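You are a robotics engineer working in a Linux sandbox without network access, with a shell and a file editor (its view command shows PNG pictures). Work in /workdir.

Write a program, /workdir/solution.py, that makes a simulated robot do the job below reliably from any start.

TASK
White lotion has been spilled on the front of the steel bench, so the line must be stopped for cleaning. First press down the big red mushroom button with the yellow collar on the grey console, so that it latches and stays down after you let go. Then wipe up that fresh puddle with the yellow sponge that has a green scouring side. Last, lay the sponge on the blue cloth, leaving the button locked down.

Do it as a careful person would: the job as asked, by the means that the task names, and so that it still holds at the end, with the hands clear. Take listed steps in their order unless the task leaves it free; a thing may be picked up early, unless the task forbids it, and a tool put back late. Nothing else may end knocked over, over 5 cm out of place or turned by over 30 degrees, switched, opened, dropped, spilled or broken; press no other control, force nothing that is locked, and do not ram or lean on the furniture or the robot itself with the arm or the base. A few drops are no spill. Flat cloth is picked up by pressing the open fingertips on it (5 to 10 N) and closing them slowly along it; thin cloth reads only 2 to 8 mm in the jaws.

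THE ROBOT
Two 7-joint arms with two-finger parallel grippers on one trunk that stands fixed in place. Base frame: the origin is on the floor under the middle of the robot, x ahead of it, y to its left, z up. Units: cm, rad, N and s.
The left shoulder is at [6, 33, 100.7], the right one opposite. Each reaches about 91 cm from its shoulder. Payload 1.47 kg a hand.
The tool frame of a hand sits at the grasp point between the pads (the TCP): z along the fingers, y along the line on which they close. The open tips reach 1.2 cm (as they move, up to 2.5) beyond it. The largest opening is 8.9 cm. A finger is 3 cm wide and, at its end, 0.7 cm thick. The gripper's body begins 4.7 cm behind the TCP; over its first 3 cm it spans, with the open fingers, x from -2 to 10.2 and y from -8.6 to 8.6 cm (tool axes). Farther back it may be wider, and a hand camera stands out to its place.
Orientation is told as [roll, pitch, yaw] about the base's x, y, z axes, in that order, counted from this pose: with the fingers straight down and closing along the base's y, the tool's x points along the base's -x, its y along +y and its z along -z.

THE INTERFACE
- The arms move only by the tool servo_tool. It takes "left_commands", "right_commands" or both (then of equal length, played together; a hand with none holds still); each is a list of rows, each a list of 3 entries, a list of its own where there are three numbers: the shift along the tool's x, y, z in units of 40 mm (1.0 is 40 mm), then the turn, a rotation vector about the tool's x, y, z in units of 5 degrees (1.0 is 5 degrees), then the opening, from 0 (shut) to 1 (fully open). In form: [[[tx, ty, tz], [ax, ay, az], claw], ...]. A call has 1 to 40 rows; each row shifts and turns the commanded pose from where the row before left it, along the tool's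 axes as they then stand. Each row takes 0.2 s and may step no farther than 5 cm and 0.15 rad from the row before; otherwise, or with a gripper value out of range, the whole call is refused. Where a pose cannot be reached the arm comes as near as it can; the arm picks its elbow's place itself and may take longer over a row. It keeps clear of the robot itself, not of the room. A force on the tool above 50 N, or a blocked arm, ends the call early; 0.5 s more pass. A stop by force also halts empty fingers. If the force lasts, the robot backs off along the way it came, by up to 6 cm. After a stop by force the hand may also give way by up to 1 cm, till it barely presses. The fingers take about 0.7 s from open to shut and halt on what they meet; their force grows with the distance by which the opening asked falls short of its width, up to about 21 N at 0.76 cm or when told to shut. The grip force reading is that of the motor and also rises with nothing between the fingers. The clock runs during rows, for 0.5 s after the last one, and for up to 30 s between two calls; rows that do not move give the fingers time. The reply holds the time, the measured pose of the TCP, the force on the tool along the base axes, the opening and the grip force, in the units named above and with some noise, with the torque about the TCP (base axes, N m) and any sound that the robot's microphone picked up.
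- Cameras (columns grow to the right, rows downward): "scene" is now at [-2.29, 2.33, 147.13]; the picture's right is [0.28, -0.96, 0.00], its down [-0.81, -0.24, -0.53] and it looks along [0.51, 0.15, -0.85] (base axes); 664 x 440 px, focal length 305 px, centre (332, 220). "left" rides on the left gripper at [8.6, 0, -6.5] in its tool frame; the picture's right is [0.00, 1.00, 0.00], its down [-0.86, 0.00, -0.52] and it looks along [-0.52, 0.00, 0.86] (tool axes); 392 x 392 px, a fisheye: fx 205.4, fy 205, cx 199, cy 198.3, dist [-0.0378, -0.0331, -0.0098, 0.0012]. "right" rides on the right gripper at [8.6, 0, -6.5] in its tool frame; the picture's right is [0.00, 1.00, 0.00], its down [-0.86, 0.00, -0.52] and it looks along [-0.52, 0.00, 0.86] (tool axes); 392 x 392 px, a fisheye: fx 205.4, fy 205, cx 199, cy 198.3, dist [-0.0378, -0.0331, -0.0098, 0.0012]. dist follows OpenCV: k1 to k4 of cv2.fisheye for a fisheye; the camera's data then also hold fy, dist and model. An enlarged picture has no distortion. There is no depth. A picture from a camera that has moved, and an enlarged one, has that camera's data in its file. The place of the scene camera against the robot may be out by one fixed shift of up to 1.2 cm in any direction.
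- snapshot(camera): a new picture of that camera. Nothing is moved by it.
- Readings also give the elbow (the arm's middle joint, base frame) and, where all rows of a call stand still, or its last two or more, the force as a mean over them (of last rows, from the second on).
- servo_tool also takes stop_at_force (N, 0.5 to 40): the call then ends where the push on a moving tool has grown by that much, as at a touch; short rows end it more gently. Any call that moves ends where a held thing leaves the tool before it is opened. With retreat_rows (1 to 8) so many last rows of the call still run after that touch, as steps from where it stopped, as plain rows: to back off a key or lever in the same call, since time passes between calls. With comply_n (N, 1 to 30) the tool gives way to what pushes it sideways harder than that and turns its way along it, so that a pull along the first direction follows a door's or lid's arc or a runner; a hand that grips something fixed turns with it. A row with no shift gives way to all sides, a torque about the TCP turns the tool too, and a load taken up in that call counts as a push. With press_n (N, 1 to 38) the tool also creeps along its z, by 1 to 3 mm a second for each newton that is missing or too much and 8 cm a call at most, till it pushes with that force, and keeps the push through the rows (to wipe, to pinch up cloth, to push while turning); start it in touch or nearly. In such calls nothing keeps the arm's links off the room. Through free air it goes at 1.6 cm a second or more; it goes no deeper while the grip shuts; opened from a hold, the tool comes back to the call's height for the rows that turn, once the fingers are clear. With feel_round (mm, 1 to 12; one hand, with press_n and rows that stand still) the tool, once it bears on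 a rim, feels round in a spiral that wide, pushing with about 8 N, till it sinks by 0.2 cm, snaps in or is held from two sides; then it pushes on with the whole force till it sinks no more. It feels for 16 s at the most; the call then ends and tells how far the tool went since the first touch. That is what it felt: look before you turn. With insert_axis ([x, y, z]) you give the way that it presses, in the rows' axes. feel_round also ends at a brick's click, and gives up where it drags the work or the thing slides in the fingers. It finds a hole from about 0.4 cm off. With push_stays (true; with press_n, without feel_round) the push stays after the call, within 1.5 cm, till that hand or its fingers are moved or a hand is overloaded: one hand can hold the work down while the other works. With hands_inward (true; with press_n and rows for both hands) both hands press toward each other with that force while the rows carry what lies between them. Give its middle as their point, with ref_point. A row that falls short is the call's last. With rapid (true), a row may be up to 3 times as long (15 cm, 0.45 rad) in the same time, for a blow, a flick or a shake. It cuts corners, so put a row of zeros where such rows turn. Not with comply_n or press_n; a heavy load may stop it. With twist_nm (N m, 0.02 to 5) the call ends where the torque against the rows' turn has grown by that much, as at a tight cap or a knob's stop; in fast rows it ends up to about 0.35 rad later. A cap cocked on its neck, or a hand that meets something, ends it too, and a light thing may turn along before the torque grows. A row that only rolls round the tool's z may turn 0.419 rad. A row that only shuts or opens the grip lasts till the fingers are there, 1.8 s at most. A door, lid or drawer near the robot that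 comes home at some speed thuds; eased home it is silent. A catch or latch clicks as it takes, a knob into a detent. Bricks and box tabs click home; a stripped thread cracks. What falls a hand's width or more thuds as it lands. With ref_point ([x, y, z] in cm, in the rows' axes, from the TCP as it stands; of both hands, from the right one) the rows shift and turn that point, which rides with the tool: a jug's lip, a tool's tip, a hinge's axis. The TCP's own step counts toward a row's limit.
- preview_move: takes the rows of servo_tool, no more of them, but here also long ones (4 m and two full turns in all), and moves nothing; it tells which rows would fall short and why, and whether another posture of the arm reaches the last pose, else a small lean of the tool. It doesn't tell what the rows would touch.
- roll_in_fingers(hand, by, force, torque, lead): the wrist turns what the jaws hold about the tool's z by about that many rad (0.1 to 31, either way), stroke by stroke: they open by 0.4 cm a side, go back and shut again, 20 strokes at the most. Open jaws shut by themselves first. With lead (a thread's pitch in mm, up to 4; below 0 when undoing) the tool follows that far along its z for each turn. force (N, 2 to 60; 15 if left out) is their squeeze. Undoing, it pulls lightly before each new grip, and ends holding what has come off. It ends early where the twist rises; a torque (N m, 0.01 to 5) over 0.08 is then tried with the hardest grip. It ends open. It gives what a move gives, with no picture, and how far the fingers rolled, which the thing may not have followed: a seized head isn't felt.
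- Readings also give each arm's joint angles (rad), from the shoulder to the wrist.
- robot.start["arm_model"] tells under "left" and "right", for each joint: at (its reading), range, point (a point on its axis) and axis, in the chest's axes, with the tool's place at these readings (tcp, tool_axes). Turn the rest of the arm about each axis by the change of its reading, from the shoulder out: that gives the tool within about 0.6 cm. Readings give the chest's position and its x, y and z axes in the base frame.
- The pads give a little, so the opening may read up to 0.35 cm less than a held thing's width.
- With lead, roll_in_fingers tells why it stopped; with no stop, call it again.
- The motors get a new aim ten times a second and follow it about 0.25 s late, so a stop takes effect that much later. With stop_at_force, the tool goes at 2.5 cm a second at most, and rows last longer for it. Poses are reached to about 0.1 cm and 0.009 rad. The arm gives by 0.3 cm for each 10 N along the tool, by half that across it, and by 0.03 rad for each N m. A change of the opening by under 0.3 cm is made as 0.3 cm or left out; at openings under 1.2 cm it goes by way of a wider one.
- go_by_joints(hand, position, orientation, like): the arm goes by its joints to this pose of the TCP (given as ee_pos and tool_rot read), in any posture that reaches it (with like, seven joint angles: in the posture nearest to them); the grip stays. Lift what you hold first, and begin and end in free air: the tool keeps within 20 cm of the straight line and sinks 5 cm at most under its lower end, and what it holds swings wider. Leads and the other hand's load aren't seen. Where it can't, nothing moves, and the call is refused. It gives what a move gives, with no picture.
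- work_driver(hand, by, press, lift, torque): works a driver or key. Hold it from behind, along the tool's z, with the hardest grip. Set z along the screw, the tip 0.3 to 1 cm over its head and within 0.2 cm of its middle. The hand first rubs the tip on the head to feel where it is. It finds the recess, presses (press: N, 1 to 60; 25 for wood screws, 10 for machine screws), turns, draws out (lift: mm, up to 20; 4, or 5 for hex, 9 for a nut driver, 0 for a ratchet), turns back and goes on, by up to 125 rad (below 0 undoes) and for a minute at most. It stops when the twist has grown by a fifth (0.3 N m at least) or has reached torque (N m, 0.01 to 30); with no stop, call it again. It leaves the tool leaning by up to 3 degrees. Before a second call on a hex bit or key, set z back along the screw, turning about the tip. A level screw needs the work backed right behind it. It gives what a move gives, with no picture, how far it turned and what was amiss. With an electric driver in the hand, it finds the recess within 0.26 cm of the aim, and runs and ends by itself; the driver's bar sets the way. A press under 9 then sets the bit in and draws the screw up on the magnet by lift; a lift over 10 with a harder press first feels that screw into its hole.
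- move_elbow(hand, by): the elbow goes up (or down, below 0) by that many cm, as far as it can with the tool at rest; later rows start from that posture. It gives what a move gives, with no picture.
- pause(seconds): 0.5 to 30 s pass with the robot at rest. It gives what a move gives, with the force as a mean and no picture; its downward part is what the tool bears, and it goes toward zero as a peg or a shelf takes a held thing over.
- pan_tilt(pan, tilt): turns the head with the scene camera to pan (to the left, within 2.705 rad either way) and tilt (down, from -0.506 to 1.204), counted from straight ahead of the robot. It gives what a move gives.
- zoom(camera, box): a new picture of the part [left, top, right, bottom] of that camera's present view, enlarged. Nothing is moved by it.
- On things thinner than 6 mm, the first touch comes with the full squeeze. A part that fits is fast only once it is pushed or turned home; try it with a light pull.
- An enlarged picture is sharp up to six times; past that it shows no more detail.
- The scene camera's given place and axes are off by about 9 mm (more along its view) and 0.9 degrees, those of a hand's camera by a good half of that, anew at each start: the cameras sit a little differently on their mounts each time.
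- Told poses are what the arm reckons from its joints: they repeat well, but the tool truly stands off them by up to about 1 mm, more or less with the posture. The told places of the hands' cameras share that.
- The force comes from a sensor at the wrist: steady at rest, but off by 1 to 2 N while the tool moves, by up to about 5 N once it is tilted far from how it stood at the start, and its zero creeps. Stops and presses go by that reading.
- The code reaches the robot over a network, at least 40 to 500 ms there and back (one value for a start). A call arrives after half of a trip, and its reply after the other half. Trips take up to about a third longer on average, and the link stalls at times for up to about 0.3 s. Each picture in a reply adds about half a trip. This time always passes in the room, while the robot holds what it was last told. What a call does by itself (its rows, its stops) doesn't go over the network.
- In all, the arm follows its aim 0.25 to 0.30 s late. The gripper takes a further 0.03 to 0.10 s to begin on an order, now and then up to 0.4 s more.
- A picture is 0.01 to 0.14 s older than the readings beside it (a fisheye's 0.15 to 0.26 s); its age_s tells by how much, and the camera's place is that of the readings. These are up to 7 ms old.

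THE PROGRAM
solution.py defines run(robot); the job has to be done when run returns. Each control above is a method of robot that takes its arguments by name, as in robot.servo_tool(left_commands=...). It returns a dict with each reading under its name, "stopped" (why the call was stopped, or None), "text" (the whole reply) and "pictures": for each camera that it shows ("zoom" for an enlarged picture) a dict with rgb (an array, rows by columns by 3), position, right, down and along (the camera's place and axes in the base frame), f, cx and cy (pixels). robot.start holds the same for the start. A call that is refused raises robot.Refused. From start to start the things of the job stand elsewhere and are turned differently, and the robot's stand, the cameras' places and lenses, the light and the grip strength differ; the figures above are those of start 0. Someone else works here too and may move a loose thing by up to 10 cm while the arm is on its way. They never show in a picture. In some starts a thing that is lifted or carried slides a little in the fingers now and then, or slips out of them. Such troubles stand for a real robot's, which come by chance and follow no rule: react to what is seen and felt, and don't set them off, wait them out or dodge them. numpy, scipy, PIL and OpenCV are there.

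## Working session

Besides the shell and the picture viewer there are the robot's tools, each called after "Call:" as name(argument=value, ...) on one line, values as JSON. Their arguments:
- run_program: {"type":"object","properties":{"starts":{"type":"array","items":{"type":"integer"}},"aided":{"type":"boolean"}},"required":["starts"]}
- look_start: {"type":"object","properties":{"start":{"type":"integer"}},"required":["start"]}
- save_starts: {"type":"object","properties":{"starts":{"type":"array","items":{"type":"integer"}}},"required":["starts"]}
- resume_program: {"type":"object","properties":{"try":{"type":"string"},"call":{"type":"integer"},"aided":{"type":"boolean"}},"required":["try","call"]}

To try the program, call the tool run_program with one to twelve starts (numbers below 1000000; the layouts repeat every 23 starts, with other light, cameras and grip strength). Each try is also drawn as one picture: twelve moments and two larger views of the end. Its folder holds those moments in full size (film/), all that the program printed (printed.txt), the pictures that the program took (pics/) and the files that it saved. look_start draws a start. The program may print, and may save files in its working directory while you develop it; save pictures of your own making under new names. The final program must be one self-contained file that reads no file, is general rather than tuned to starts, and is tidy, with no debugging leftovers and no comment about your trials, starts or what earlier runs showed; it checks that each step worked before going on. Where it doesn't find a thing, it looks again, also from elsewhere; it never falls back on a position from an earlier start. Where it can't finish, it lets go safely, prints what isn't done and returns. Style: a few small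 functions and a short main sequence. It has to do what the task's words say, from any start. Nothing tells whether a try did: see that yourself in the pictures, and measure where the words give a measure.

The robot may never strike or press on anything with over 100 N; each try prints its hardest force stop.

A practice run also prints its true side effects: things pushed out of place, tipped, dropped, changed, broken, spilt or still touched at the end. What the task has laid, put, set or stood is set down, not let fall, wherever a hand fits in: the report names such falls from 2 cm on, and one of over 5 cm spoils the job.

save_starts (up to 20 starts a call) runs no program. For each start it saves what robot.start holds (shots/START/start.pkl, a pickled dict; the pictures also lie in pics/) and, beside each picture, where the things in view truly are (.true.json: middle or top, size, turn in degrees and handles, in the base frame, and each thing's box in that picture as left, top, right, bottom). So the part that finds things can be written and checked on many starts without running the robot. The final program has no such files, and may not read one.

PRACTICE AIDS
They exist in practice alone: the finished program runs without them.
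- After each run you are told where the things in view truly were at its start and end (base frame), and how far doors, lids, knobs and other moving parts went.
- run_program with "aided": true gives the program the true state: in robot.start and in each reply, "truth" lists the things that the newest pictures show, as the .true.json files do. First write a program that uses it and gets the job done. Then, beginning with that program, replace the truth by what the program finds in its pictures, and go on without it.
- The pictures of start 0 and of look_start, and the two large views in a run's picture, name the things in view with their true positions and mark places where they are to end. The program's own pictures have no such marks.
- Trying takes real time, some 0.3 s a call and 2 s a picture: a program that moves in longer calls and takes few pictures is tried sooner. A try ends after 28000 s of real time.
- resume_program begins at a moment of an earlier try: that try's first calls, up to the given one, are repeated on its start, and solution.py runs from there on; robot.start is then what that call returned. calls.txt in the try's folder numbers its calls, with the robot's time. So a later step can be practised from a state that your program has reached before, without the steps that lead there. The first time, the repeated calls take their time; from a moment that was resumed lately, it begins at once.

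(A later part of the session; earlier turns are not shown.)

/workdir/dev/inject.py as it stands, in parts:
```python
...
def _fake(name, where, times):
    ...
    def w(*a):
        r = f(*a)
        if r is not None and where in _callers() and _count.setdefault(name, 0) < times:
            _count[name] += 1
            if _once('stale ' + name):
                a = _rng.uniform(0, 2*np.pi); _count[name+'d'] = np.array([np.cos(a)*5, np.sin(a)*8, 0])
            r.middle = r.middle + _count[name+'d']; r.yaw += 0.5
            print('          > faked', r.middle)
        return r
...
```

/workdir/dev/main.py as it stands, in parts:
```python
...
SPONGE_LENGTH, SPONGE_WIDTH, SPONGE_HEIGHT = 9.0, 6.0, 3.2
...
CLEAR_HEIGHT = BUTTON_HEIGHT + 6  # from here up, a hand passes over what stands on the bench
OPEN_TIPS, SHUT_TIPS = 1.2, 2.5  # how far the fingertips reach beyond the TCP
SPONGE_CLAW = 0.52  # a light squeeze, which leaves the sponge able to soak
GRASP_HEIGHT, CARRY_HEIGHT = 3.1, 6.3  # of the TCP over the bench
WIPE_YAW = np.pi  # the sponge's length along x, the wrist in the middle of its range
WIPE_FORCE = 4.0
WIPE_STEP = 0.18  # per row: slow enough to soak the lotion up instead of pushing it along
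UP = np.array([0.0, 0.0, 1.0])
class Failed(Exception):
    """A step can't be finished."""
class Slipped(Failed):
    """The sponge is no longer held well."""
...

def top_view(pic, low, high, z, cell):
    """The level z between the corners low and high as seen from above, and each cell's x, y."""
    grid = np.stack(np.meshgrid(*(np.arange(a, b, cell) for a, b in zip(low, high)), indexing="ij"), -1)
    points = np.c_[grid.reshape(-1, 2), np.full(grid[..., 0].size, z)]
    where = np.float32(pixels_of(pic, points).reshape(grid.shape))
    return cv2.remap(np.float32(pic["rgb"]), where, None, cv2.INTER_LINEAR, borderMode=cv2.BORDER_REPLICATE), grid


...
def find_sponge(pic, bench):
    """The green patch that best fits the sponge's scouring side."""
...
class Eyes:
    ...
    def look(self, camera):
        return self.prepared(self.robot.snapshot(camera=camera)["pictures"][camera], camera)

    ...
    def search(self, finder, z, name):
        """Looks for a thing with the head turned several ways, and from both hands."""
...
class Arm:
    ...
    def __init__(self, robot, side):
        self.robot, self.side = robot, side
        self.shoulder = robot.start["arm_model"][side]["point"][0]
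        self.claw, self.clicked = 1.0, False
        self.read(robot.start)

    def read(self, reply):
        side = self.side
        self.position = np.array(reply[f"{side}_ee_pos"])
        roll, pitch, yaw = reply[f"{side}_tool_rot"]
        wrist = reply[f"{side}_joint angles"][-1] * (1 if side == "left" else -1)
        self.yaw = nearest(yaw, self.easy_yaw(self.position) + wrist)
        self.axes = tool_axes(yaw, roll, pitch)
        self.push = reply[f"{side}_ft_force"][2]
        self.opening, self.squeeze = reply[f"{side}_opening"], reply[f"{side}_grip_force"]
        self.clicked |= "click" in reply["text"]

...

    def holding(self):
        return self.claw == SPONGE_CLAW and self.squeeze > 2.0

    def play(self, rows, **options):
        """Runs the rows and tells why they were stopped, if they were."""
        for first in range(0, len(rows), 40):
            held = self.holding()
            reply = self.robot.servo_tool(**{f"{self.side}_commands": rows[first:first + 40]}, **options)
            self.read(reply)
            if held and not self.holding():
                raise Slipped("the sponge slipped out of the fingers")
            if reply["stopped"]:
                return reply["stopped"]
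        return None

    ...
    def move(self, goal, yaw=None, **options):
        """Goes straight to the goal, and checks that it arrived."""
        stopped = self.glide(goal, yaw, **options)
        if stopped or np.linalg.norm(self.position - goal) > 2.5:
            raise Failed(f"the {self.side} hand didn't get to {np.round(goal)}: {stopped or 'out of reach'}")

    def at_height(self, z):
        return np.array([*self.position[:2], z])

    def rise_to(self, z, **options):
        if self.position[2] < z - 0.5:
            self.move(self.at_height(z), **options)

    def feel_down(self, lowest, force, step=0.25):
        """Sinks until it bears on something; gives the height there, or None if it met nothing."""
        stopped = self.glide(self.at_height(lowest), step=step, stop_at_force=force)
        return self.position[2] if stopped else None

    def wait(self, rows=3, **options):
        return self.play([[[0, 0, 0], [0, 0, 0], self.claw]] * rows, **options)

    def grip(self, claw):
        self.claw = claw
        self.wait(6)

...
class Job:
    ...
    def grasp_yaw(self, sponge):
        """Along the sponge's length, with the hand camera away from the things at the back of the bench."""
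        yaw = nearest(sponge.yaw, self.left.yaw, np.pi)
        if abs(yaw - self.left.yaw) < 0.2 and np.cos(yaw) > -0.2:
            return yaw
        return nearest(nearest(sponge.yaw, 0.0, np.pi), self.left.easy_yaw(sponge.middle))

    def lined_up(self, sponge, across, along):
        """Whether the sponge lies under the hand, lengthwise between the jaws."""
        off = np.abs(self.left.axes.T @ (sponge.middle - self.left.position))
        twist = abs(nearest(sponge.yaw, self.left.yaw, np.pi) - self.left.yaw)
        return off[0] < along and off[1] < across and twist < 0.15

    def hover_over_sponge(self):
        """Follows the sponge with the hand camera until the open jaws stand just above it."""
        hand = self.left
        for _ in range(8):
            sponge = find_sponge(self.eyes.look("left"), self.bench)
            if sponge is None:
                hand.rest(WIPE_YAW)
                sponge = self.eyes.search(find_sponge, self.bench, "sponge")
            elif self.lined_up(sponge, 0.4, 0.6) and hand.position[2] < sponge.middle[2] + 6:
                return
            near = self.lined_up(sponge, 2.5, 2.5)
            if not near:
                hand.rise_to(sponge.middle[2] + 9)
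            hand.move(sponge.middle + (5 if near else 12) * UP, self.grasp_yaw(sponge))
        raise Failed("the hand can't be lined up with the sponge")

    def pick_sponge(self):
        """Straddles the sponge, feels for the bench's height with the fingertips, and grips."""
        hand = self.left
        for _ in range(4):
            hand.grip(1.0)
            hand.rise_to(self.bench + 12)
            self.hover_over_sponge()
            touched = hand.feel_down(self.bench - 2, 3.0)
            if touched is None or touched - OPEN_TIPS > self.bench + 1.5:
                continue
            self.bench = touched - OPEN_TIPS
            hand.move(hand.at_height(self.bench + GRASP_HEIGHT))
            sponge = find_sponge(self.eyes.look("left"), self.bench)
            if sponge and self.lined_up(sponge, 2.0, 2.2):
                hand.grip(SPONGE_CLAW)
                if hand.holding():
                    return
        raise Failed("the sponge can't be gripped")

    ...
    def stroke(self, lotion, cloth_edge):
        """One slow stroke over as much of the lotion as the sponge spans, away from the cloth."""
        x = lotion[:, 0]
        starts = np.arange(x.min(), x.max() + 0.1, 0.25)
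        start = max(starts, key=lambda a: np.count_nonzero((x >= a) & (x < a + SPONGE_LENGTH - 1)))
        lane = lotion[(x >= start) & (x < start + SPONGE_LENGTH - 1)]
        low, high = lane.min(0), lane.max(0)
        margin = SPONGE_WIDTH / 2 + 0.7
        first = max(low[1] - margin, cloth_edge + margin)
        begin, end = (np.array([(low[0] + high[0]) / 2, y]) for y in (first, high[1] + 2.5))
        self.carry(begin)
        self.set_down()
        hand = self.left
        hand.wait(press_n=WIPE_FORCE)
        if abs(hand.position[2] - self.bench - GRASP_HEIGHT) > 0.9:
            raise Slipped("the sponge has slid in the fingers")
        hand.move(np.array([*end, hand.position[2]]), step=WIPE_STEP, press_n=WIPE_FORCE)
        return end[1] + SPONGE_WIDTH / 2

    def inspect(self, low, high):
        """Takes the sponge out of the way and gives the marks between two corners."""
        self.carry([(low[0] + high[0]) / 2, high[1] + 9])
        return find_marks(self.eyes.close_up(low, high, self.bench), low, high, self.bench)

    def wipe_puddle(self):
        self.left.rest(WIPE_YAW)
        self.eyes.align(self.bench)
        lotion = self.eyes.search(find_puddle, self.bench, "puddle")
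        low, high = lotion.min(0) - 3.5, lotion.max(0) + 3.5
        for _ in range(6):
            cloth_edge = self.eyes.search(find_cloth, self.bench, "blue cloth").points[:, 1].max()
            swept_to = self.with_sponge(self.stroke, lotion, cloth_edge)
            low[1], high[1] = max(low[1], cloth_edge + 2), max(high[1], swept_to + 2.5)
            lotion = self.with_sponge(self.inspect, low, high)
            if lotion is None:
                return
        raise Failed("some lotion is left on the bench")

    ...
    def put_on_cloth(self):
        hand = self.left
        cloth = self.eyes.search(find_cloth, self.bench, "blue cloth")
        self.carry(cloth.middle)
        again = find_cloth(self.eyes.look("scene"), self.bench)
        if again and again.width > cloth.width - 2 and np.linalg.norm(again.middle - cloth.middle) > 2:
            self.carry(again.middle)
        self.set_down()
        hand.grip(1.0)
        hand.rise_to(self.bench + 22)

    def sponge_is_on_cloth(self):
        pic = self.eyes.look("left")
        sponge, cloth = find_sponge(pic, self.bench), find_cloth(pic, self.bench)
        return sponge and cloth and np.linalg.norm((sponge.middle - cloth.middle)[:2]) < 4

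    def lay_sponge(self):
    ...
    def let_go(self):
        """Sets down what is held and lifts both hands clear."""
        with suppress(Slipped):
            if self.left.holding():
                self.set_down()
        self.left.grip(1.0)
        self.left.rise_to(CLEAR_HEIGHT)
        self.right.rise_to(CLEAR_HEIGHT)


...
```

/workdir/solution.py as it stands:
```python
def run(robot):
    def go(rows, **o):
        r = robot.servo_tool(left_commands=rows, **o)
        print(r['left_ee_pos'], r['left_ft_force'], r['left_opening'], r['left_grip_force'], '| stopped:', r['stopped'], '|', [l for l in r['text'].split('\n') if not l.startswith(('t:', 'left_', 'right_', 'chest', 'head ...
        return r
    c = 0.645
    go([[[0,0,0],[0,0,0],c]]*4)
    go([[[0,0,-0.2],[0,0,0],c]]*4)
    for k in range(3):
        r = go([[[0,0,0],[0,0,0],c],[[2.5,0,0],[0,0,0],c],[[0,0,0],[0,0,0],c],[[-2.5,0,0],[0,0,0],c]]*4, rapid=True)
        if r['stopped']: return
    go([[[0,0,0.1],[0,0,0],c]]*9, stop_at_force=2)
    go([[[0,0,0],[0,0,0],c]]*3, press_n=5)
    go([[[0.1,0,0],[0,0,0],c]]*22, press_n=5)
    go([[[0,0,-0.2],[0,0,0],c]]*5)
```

```bash
cd /workdir && python3 - <<'E'
p='dev/main.py'; s=open(p).read()
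def rep(a,b):
    global s
    assert s.count(a)==1,(s.count(a),a)
    s=s.replace(a,b)
rep('''OPEN_TIPS, SHUT_TIPS =''','''REACH, WRIST_HEIGHT = 72.0, 28.5  # of the wrist from the shoulder, and over the TCP
OPEN_TIPS, SHUT_TIPS =''')
rep('''        self.shoulder = robot.start["arm_model"][side]["point"][0]
''','''        self.shoulder = np.add(robot.start["chest position"], robot.start["arm_model"][side]["point"][0])
''')
rep('''        self.push = reply[f"{side}_ft_force"][2]
''','')
rep('''        self.opening, self.squeeze = reply[f"{side}_opening"], reply[f"{side}_grip_force"]
''','''        self.squeeze = reply[f"{side}_grip_force"]
''')
rep('''    def holding(self):
''','''    def within_reach(self, goal):
        """The goal, drawn in level toward the shoulder if the arm can't stretch so far."""
        out = goal - self.shoulder
        out[:2] *= min(1, np.sqrt(REACH**2 - (out[2] + WRIST_HEIGHT)**2) / np.linalg.norm(out[:2]))
        return self.shoulder + out

    def holding(self):
''')
rep('''            if held and not self.holding():
                raise Slipped("the sponge slipped out of the fingers")
            if reply["stopped"]:
                return reply["stopped"]
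''','''            stopped = reply["stopped"]
            unhindered = stopped and "force" not in stopped and "block" not in stopped
            if held and (unhindered or not self.holding()):
                raise Slipped("the sponge slipped out of the fingers")
            if stopped:
                return stopped
''')
rep("            self.move(self.at_height(z), **options)","            self.move(self.within_reach(self.at_height(z)), **options)")
rep("hand.move(sponge.middle + (5 if near else 12) * UP, self.grasp_yaw(sponge))",
    "goal = sponge.middle + 5 * UP if near else hand.within_reach(sponge.middle + 12 * UP)\n            hand.move(goal, self.grasp_yaw(sponge))")
a=s.index("    def pick_sponge(self"); b=s.index("    def inspect(")
s=s[:a]+'''    def straddle_sponge(self):
        """Sinks the jaws round the sponge, feeling for the bench's height; tells whether it is between them."""
        hand = self.left
        touched = hand.feel_down(self.bench - 2, 3.0)
        if touched is None or touched - OPEN_TIPS > self.bench + 1.5:
            return False
        self.bench = touched - OPEN_TIPS
        hand.move(hand.at_height(self.bench + GRASP_HEIGHT))
        sponge = find_sponge(self.eyes.look("left"), self.bench)
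        return sponge and self.lined_up(sponge, 2.0, 2.2)

    def pick_sponge(self):
        hand = self.left
        for _ in range(4):
            hand.rise_to(self.bench + 12)
            self.hover_over_sponge()
            if self.straddle_sponge():
                hand.grip(SPONGE_CLAW)
                if hand.holding():
                    return
                hand.grip(1.0)
        raise Failed("the sponge can't be gripped")

    def carry(self, place):
        """Lifts the sponge just clear of the bench and takes it over a place."""
        hand, height = self.left, self.bench + CARRY_HEIGHT
        hand.rise_to(height, step=1.0)
        hand.move(hand.within_reach(np.array([*place[:2], height])), WIPE_YAW, step=2.0)

    def set_down(self):
        """Lowers the sponge until it rests on what is below."""
        if self.left.feel_down(self.bench + OPEN_TIPS, 3.0) is None:
            raise Failed("there is nothing under the sponge to rest it on")

    def release(self):
        """Sets down what the hand still holds, and opens it."""
        if self.left.holding():
            with suppress(Slipped):
                self.set_down()
        self.left.grip(1.0)

    def with_sponge(self, action, *args):
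        """Does something with the sponge in hand, taking it up again whenever it slips."""
        for _ in range(6):
            try:
                if not self.left.holding():
                    self.pick_sponge()
                return action(*args)
            except Slipped:
                self.release()
        raise Failed("the sponge keeps slipping")

    # ------------------------------------------------------------ wiping

    def stroke(self, begin, end):
        hand = self.left
        self.carry(begin)
        self.set_down()
        hand.wait(press_n=WIPE_FORCE)
        if abs(hand.position[2] - self.bench - GRASP_HEIGHT) > 0.9:
            raise Slipped("the sponge has slid in the fingers")
        hand.move(np.array([*end, hand.position[2]]), step=WIPE_STEP, press_n=WIPE_FORCE)

'''+s[b:]
rep('''            swept_to = self.with_sponge(self.stroke, lotion, cloth_edge)
            low[1], high[1] = max(low[1], cloth_edge + 2), max(high[1], swept_to + 2.5)
''','''            begin, end = plan_stroke(lotion, low, high, cloth_edge)
            self.with_sponge(self.stroke, begin, end)
            low[1], high[1] = max(low[1], cloth_edge + 2), max(high[1], end[1] + SPONGE_WIDTH)
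''')
rep('''def top_view(pic''','''def plan_stroke(lotion, low, high, cloth_edge):
    """Begin and end of a stroke, away from the cloth, over as much of the lotion as the sponge spans."""
    x, span, margin = lotion[:, 0], SPONGE_LENGTH - 1, SPONGE_WIDTH / 2 + 0.7
    lane = max((lotion[(x >= a) & (x < a + span)] for a in np.arange(x.min(), x.max() + 0.1, 0.25)), key=len)
    near, far = lane.min(0), lane.max(0)
    middle = np.clip((near[0] + far[0]) / 2, low[0] + span / 2, high[0] - span / 2)
    return (middle, max(near[1] - margin, cloth_edge + margin)), (middle, far[1] + 2.5)


def top_view(pic''')
rep('''        hand = self.left
        cloth = self.eyes.search(find_cloth, self.bench, "blue cloth")
''','''        cloth = self.eyes.search(find_cloth, self.bench, "blue cloth")
''')
rep('''        self.set_down()
        hand.grip(1.0)
        hand.rise_to(self.bench + 22)
''','''        self.release()
        self.left.rise_to(self.bench + 22)
''')
rep("[:2]) < 4\n","[:2]) < 5\n")
rep('''        """Sets down what is held and lifts both hands clear."""
        with suppress(Slipped):
            if self.left.holding():
                self.set_down()
        self.left.grip(1.0)
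''','''        self.release()
''')
open(p,'w').write(s)
p='dev/inject.py'; s=open(p).read()
rep("_count[name+'d'] = np.array([np.cos(a)*5, np.sin(a)*8, 0])","_count[name+'d'] = np.array([np.cos(a)*5, np.sin(a)*8, 0]) if name == 'find_sponge' else np.array([2.5, -9.5, 0])")
open(p,'w').write(s)
E
cat dev/main.py dev/debug.py dev/inject.py > solution.py; python3 -c "
import sys; sys.path.insert(0,'dev'); import main"; python3 -m pyflakes dev/main.py 2>/dev/null; wc -l dev/main.py
```

```text
540 dev/main.py
```

Call:
run_program(starts=[113,114,116])

```text
start 113: the program ran to its end; ended at 292 s after 134 calls; force stops 0; side effects: none; picture: runs/017_start113/film.png
truly, at the start (base frame, cm): emergency stop button middle [71.5, -32.5, 93.6], slid to 0.0 (shut 0.0, open 0.8); sponge middle [33.6, 24.9, 86.4]; wiping cloth middle [41.3, -18.2, 84.9], its own corners [[30.6, -8.5, 85.1], [31.4, -28.2, 84.9], [51.3, -27.5, 84.9], [50.5, -7.8, 85.0]], 100% lying open; outfeed start button middle [60.5, -12.0, 91.6], slid to -0.0 (shut 0.0, open 0.3); check scale middle [66.5, 13.5, 85.7], turned -90.0 degrees
truly, at the end (base frame, cm): emergency stop button middle [71.5, -32.5, 92.8], slid to 0.8 (shut 0.0, open 0.8); sponge middle [41.5, -18.0, 86.5]; wiping cloth middle [41.3, -18.3, 84.9], its own corners [[30.6, -8.7, 85.0], [31.6, -28.4, 84.9], [51.3, -27.6, 84.9], [50.5, -7.8, 85.0]], 100% lying open; check scale tare button middle [57.9, 8.0, 86.7], slid to -0.0 (shut 0.0, open 0.2); pusher button middle [60.5, -41.0, 91.6], slid to -0.0 (shut 0.0, open 0.3); gripper jaw switch middle [60.5, -33.5, 92.0], turned to 0.0 degrees (shut 0.0, open 90.0); jar puck middle [63.0, 31.5, 89.2], turned -87.0 degrees; packing drawer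 middle [45.2, 22.0, 73.8], slid to 0.0 (shut 0.0, open 34.0); check scale middle [66.5, 13.5, 85.7], turned -90.0 degrees; outfeed start button middle [60.5, -12.0, 91.6], slid to -0.0 (shut 0.0, open 0.3); main switch middle [71.5, -40.5, 92.0], turned to 90.0 degrees (shut 0.0, open 90.0); gripper lift switch middle [60.5, -25.5, 92.0], turned to 0.0 degrees (shut 0.0, open 90.0); jar cap middle [59.5, 46.5, 88.6], turned -50.0 degrees
truly, parts that move: emergency stop button slides from 0 (shut) to 8 (open) mm: 0 at the start, 0 to 8 on the way, 8 at the end; outfeed start button slides from 0 (shut) to 3 (open) mm: -0 at the start, -0 to -0 on the way, -0 at the end; pusher button slides from 0 (shut) to 3 (open) mm: -0 at the start, -0 to -0 on the way, -0 at the end; gripper jaw switch turns from 0 (shut) to 90 (open) degrees: 0 at the start, 0 to 0 on the way, 0 at the end; main switch turns from 0 (shut) to 90 (open) degrees: 90 at the start, 90 to 90 on the way, 90 at the end; gripper lift switch turns from 0 (shut) to 90 (open) degrees: 0 at the start, 0 to 0 on the way, 0 at the end; outfeed speed dial turns from 0 (shut) to 120 (open) degrees: 60 at the start, 60 to 60 on the way, 60 at the end; outfeed stop button slides from 0 (shut) to 3 (open) mm: -0 at the start, -0 to -0 on the way, -0 at the end
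INJ stale find_sponge INJ drop in stroke INJ drop in inspect INJ stale find_cloth INJ drop in cloth

start 114: the program ran to its end; ended at 279 s after 129 calls; force stops 0; side effects: none; picture: runs/017_start114/film.png
truly, at the start (base frame, cm): emergency stop button middle [66.5, -27.5, 93.6], slid to 0.0 (shut 0.0, open 0.8); sponge middle [27.7, 40.1, 86.4]; wiping cloth middle [36.3, -13.2, 84.9], its own corners [[25.6, -3.5, 85.1], [26.4, -23.2, 84.9], [46.3, -22.5, 84.9], [45.5, -2.8, 85.0]], 100% lying open; pusher button middle [55.5, -36.0, 91.6], slid to -0.0 (shut 0.0, open 0.3); check scale tare button middle [48.8, 4.0, 86.7], slid to -0.0 (shut 0.0, open 0.2); jar puck middle [53.9, 27.5, 89.2], turned -87.0 degrees; main switch middle [66.5, -35.5, 92.0], turned to 90.0 degrees (shut 0.0, open 90.0); check scale middle [57.4, 9.5, 85.7], turned -90.0 degrees; gripper jaw switch middle [55.5, -28.5, 92.0], turned to 0.0 degrees (shut 0.0, open 90.0); outfeed start button middle [55.5, -7.0, 91.6], slid to -0.0 (shut 0.0, open 0.3); jar cap middle [50.4, 42.5, 88.6], turned -50.0 degrees; filled cream jar middle [50.4, 42.5, 86.8], turned -50.0 degrees
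truly, at the end (base frame, cm): emergency stop button middle [66.5, -27.5, 92.8], slid to 0.8 (shut 0.0, open 0.8); sponge middle [37.1, -14.1, 86.5]; wiping cloth middle [36.3, -12.9, 84.9], its own corners [[25.6, -3.3, 85.0], [26.6, -23.0, 84.9], [46.4, -22.1, 84.9], [45.4, -2.4, 85.0]], 100% lying open; check scale tare button middle [48.8, 4.0, 86.7], slid to -0.0 (shut 0.0, open 0.2); jar puck middle [53.9, 27.5, 89.2], turned -87.0 degrees; check scale middle [57.4, 9.5, 85.7], turned -90.0 degrees; pusher button middle [55.5, -36.0, 91.6], slid to -0.0 (shut 0.0, open 0.3); outfeed start button middle [55.5, -7.0, 91.6], slid to -0.0 (shut 0.0, open 0.3); jar cap middle [50.4, 42.5, 88.6], turned -50.0 degrees; gripper jaw switch middle [55.5, -28.5, 92.0], turned to 0.0 degrees (shut 0.0, open 90.0); filled cream jar middle [50.4, 42.5, 86.8], turned -50.0 degrees; packing drawer middle [40.2, 27.0, 73.8], slid to 0.0 (shut 0.0, open 34.0); outfeed stop button middle [55.5, -13.0, 91.6], slid to -0.0 (shut 0.0, open 0.3); capper button middle [64.0, -6.5, 91.6], slid to -0.0 (shut 0.0, open 0.3); main switch middle [66.5, -35.5, 92.0], turned to 90.0 degrees (shut 0.0, open 90.0); inner plug middle [67.3, 29.3, 85.5], turned -90.0 degrees
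truly, parts that move: emergency stop button slides from 0 (shut) to 8 (open) mm: 0 at the start, 0 to 8 on the way, 8 at the end; pusher button slides from 0 (shut) to 3 (open) mm: -0 at the start, -0 to -0 on the way, -0 at the end; check scale tare button slides from 0 (shut) to 2 (open) mm: -0 at the start, -0 to -0 on the way, -0 at the end; main switch turns from 0 (shut) to 90 (open) degrees: 90 at the start, 90 to 90 on the way, 90 at the end; gripper jaw switch turns from 0 (shut) to 90 (open) degrees: 0 at the start, 0 to 0 on the way, 0 at the end; outfeed start button slides from 0 (shut) to 3 (open) mm: -0 at the start, -0 to -0 on the way, -0 at the end; gripper lift switch turns from 0 (shut) to 90 (open) degrees: 0 at the start, 0 to 0 on the way, 0 at the end; outfeed speed dial turns from 0 (shut) to 120 (open) degrees: 60 at the start, 60 to 60 on the way, 60 at the end
INJ stale find_sponge INJ drop in stroke INJ drop in inspect INJ stale find_cloth INJ drop in cloth

start 116: the program ran to its end; ended at 324 s after 136 calls; force stops 0; side effects: none; picture: runs/017_start116/film.png
truly, at the start (base frame, cm): emergency stop button middle [66.5, -32.5, 93.6], slid to 0.0 (shut 0.0, open 0.8); sponge middle [27.4, 29.5, 86.4]; wiping cloth middle [36.3, -18.2, 84.9], its own corners [[25.6, -8.5, 85.1], [26.4, -28.2, 84.9], [46.3, -27.5, 84.9], [45.5, -7.8, 85.0]], 100% lying open; check scale tare button middle [52.9, 13.7, 86.7], slid to -0.0 (shut 0.0, open 0.2); check scale middle [61.5, 19.2, 85.7], turned -90.0 degrees; pusher button middle [55.5, -41.0, 91.6], slid to -0.0 (shut 0.0, open 0.3); outfeed start button middle [55.5, -12.0, 91.6], slid to -0.0 (shut 0.0, open 0.3); packing drawer middle [40.2, 22.0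, 73.8], slid to 0.0 (shut 0.0, open 34.0); jar puck middle [58.0, 37.2, 89.2], turned -87.0 degrees; gripper jaw switch middle [55.5, -33.5, 92.0], turned to 0.0 degrees (shut 0.0, open 90.0); outfeed stop button middle [55.5, -18.0, 91.6], slid to -0.0 (shut 0.0, open 0.3); capper button middle [64.0, -11.5, 91.6], slid to -0.0 (shut 0.0, open 0.3)
truly, at the end (base frame, cm): emergency stop button middle [66.5, -32.5, 92.8], slid to 0.8 (shut 0.0, open 0.8); sponge middle [36.6, -18.3, 86.5]; wiping cloth middle [36.4, -18.4, 84.9], its own corners [[25.8, -8.6, 85.0], [26.5, -28.3, 84.9], [46.2, -27.8, 84.9], [45.6, -8.1, 85.0]], 100% lying open; check scale tare button middle [52.9, 13.7, 86.7], slid to -0.0 (shut 0.0, open 0.2); pusher button middle [55.5, -41.0, 91.6], slid to -0.0 (shut 0.0, open 0.3); gripper jaw switch middle [55.5, -33.5, 92.0], turned to 0.0 degrees (shut 0.0, open 90.0); check scale middle [61.5, 19.2, 85.7], turned -90.0 degrees; packing drawer middle [40.2, 22.0, 73.8], slid to 0.0 (shut 0.0, open 34.0); jar puck middle [58.0, 37.2, 89.2], turned -87.0 degrees; main switch middle [66.5, -40.5, 92.0], turned to 90.0 degrees (shut 0.0, open 90.0); outfeed start button middle [55.5, -12.0, 91.6], slid to -0.0 (shut 0.0, open 0.3); gripper lift switch middle [55.5, -25.5, 92.0], turned to 0.0 degrees (shut 0.0, open 90.0); outfeed stop button middle [55.5, -18.0, 91.6], slid to -0.0 (shut 0.0, open 0.3); capper button middle [64.0, -11.5, 91.6], slid to -0.0 (shut 0.0, open 0.3)
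truly, parts that move: emergency stop button slides from 0 (shut) to 8 (open) mm: 0 at the start, 0 to 8 on the way, 8 at the end; check scale tare button slides from 0 (shut) to 2 (open) mm: -0 at the start, -0 to -0 on the way, -0 at the end; pusher button slides from 0 (shut) to 3 (open) mm: -0 at the start, -0 to -0 on the way, -0 at the end; outfeed start button slides from 0 (shut) to 3 (open) mm: -0 at the start, -0 to -0 on the way, -0 at the end; packing drawer slides from 0 (shut) to 340 (open) mm: 0 at the start, 0 to 0 on the way, 0 at the end; gripper jaw switch turns from 0 (shut) to 90 (open) degrees: 0 at the start, 0 to 0 on the way, 0 at the end; outfeed stop button slides from 0 (shut) to 3 (open) mm: -0 at the start, -0 to -0 on the way, -0 at the end; capper button slides from 0 (shut) to 3 (open) mm: -0 at the start, -0 to -0 on the way, -0 at the end
INJ stale find_sponge INJ drop in stroke INJ drop in inspect INJ stale find_cloth INJ drop in cloth
```

```bash
cd /workdir && cat > dev/summ.py <<'E'
import sys,re,glob
for d in sorted(glob.glob(f'/workdir/runs/{sys.argv[1]}_start*')):
    L=open(d+'/log.txt').read()
    ez=[int(m) for m in re.findall(r' e\[-?\d+, -?\d+, (\d+)\]',L)]
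    j4=[float(m) for m in re.findall(r'j4=([-\d.]+)',L)]; j7=[abs(float(m)) for m in re.findall(r'j7=([-\d.]+)',L)]
    marks=re.findall(r'find_marks \((\(\d+|None)',L)
    notes=set(re.sub(r'.*\] ','',l)[:70].strip() for l in L.split('\n') if re.search(r' e\[.*\] +\S',l))-{'TOUCH','TOUCH heard: click'}
    print(d[-12:],'elbow>=',min(ez),'j4',min(j4),max(j4),'j7',max(j7),'marks',[m.strip('(') for m in marks],'picks',L.count('straddle_sponge/feel_down'),'looks',L.count('hover_over_sponge/look'),'nones',len(re.findall(r'find_(?:sponge|cloth|button|puddle) None',L)),'presses',L.count('crossing'),notes or '')
E
python3 dev/summ.py 017
```

```text
017_start113 elbow>= 112 j4 0.73 2.8 j7 2.58 marks ['436', '195', 'None'] picks 5 looks 18 nones 1 presses 1 
017_start114 elbow>= 116 j4 0.79 2.99 j7 2.61 marks ['680', '262', 'None'] picks 5 looks 17 nones 0 presses 1 
017_start116 elbow>= 113 j4 0.72 2.99 j7 2.85 marks ['1236', '83', 'None'] picks 5 looks 20 nones 0 presses 1 
```

Call:
save_starts(starts=[220,221,222,223,224,225,226,227,228,229,230,231,232,233,234,235,236,237,238,239])

```text
shots/220: start.pkl, pics/000_scene.true.json, pics/000_right.true.json, pics/000_left.true.json
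shots/221: start.pkl, pics/000_scene.true.json, pics/000_right.true.json, pics/000_left.true.json
shots/222: start.pkl, pics/000_scene.true.json, pics/000_right.true.json, pics/000_left.true.json
shots/223: start.pkl, pics/000_scene.true.json, pics/000_right.true.json, pics/000_left.true.json
shots/224: start.pkl, pics/000_scene.true.json, pics/000_right.true.json, pics/000_left.true.json
shots/225: start.pkl, pics/000_scene.true.json, pics/000_right.true.json, pics/000_left.true.json
shots/226: start.pkl, pics/000_scene.true.json, pics/000_right.true.json, pics/000_left.true.json
shots/227: start.pkl, pics/000_scene.true.json, pics/000_right.true.json, pics/000_left.true.json
shots/228: start.pkl, pics/000_scene.true.json, pics/000_right.true.json, pics/000_left.true.json
shots/229: start.pkl, pics/000_scene.true.json, pics/000_right.true.json, pics/000_left.true.json
shots/230: start.pkl, pics/000_scene.true.json, pics/000_right.true.json, pics/000_left.true.json
shots/231: start.pkl, pics/000_scene.true.json, pics/000_right.true.json, pics/000_left.true.json
shots/232: start.pkl, pics/000_scene.true.json, pics/000_right.true.json, pics/000_left.true.json
shots/233: start.pkl, pics/000_scene.true.json, pics/000_right.true.json, pics/000_left.true.json
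shots/234: start.pkl, pics/000_scene.true.json, pics/000_right.true.json, pics/000_left.true.json
shots/235: start.pkl, pics/000_scene.true.json, pics/000_right.true.json, pics/000_left.true.json
shots/236: start.pkl, pics/000_scene.true.json, pics/000_right.true.json, pics/000_left.true.json
shots/237: start.pkl, pics/000_scene.true.json, pics/000_right.true.json, pics/000_left.true.json
shots/238: start.pkl, pics/000_scene.true.json, pics/000_right.true.json, pics/000_left.true.json
shots/239: start.pkl, pics/000_scene.true.json, pics/000_right.true.json, pics/000_left.true.json
```

Call:
save_starts(starts=[240,241,242,243,244,245,246,247,248,249,250,251,252,253,254,255,256,257,258,259])

```text
shots/240: start.pkl, pics/000_scene.true.json, pics/000_right.true.json, pics/000_left.true.json
shots/241: start.pkl, pics/000_scene.true.json, pics/000_right.true.json, pics/000_left.true.json
shots/242: start.pkl, pics/000_scene.true.json, pics/000_right.true.json, pics/000_left.true.json
shots/243: start.pkl, pics/000_scene.true.json, pics/000_right.true.json, pics/000_left.true.json
shots/244: start.pkl, pics/000_scene.true.json, pics/000_right.true.json, pics/000_left.true.json
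shots/245: start.pkl, pics/000_scene.true.json, pics/000_right.true.json, pics/000_left.true.json
shots/246: start.pkl, pics/000_scene.true.json, pics/000_right.true.json, pics/000_left.true.json
shots/247: start.pkl, pics/000_scene.true.json, pics/000_right.true.json, pics/000_left.true.json
shots/248: start.pkl, pics/000_scene.true.json, pics/000_right.true.json, pics/000_left.true.json
shots/249: start.pkl, pics/000_scene.true.json, pics/000_right.true.json, pics/000_left.true.json
shots/250: start.pkl, pics/000_scene.true.json, pics/000_right.true.json, pics/000_left.true.json
shots/251: start.pkl, pics/000_scene.true.json, pics/000_right.true.json, pics/000_left.true.json
shots/252: start.pkl, pics/000_scene.true.json, pics/000_right.true.json, pics/000_left.true.json
shots/253: start.pkl, pics/000_scene.true.json, pics/000_right.true.json, pics/000_left.true.json
shots/254: start.pkl, pics/000_scene.true.json, pics/000_right.true.json, pics/000_left.true.json
shots/255: start.pkl, pics/000_scene.true.json, pics/000_right.true.json, pics/000_left.true.json
shots/256: start.pkl, pics/000_scene.true.json, pics/000_right.true.json, pics/000_left.true.json
shots/257: start.pkl, pics/000_scene.true.json, pics/000_right.true.json, pics/000_left.true.json
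shots/258: start.pkl, pics/000_scene.true.json, pics/000_right.true.json, pics/000_left.true.json
shots/259: start.pkl, pics/000_scene.true.json, pics/000_right.true.json, pics/000_left.true.json
```

Call:
save_starts(starts=[260,261,262,263,264,265,266,267,268,269,270,271,272,273,274,275,276,277,278,279])

```text
shots/260: start.pkl, pics/000_scene.true.json, pics/000_right.true.json, pics/000_left.true.json
shots/261: start.pkl, pics/000_scene.true.json, pics/000_right.true.json, pics/000_left.true.json
shots/262: start.pkl, pics/000_scene.true.json, pics/000_right.true.json, pics/000_left.true.json
shots/263: start.pkl, pics/000_scene.true.json, pics/000_right.true.json, pics/000_left.true.json
shots/264: start.pkl, pics/000_scene.true.json, pics/000_right.true.json, pics/000_left.true.json
shots/265: start.pkl, pics/000_scene.true.json, pics/000_right.true.json, pics/000_left.true.json
shots/266: start.pkl, pics/000_scene.true.json, pics/000_right.true.json, pics/000_left.true.json
shots/267: start.pkl, pics/000_scene.true.json, pics/000_right.true.json, pics/000_left.true.json
shots/268: start.pkl, pics/000_scene.true.json, pics/000_right.true.json, pics/000_left.true.json
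shots/269: start.pkl, pics/000_scene.true.json, pics/000_right.true.json, pics/000_left.true.json
shots/270: start.pkl, pics/000_scene.true.json, pics/000_right.true.json, pics/000_left.true.json
shots/271: start.pkl, pics/000_scene.true.json, pics/000_right.true.json, pics/000_left.true.json
shots/272: start.pkl, pics/000_scene.true.json, pics/000_right.true.json, pics/000_left.true.json
shots/273: start.pkl, pics/000_scene.true.json, pics/000_right.true.json, pics/000_left.true.json
shots/274: start.pkl, pics/000_scene.true.json, pics/000_right.true.json, pics/000_left.true.json
shots/275: start.pkl, pics/000_scene.true.json, pics/000_right.true.json, pics/000_left.true.json
shots/276: start.pkl, pics/000_scene.true.json, pics/000_right.true.json, pics/000_left.true.json
shots/277: start.pkl, pics/000_scene.true.json, pics/000_right.true.json, pics/000_left.true.json
shots/278: start.pkl, pics/000_scene.true.json, pics/000_right.true.json, pics/000_left.true.json
shots/279: start.pkl, pics/000_scene.true.json, pics/000_right.true.json, pics/000_left.true.json
```

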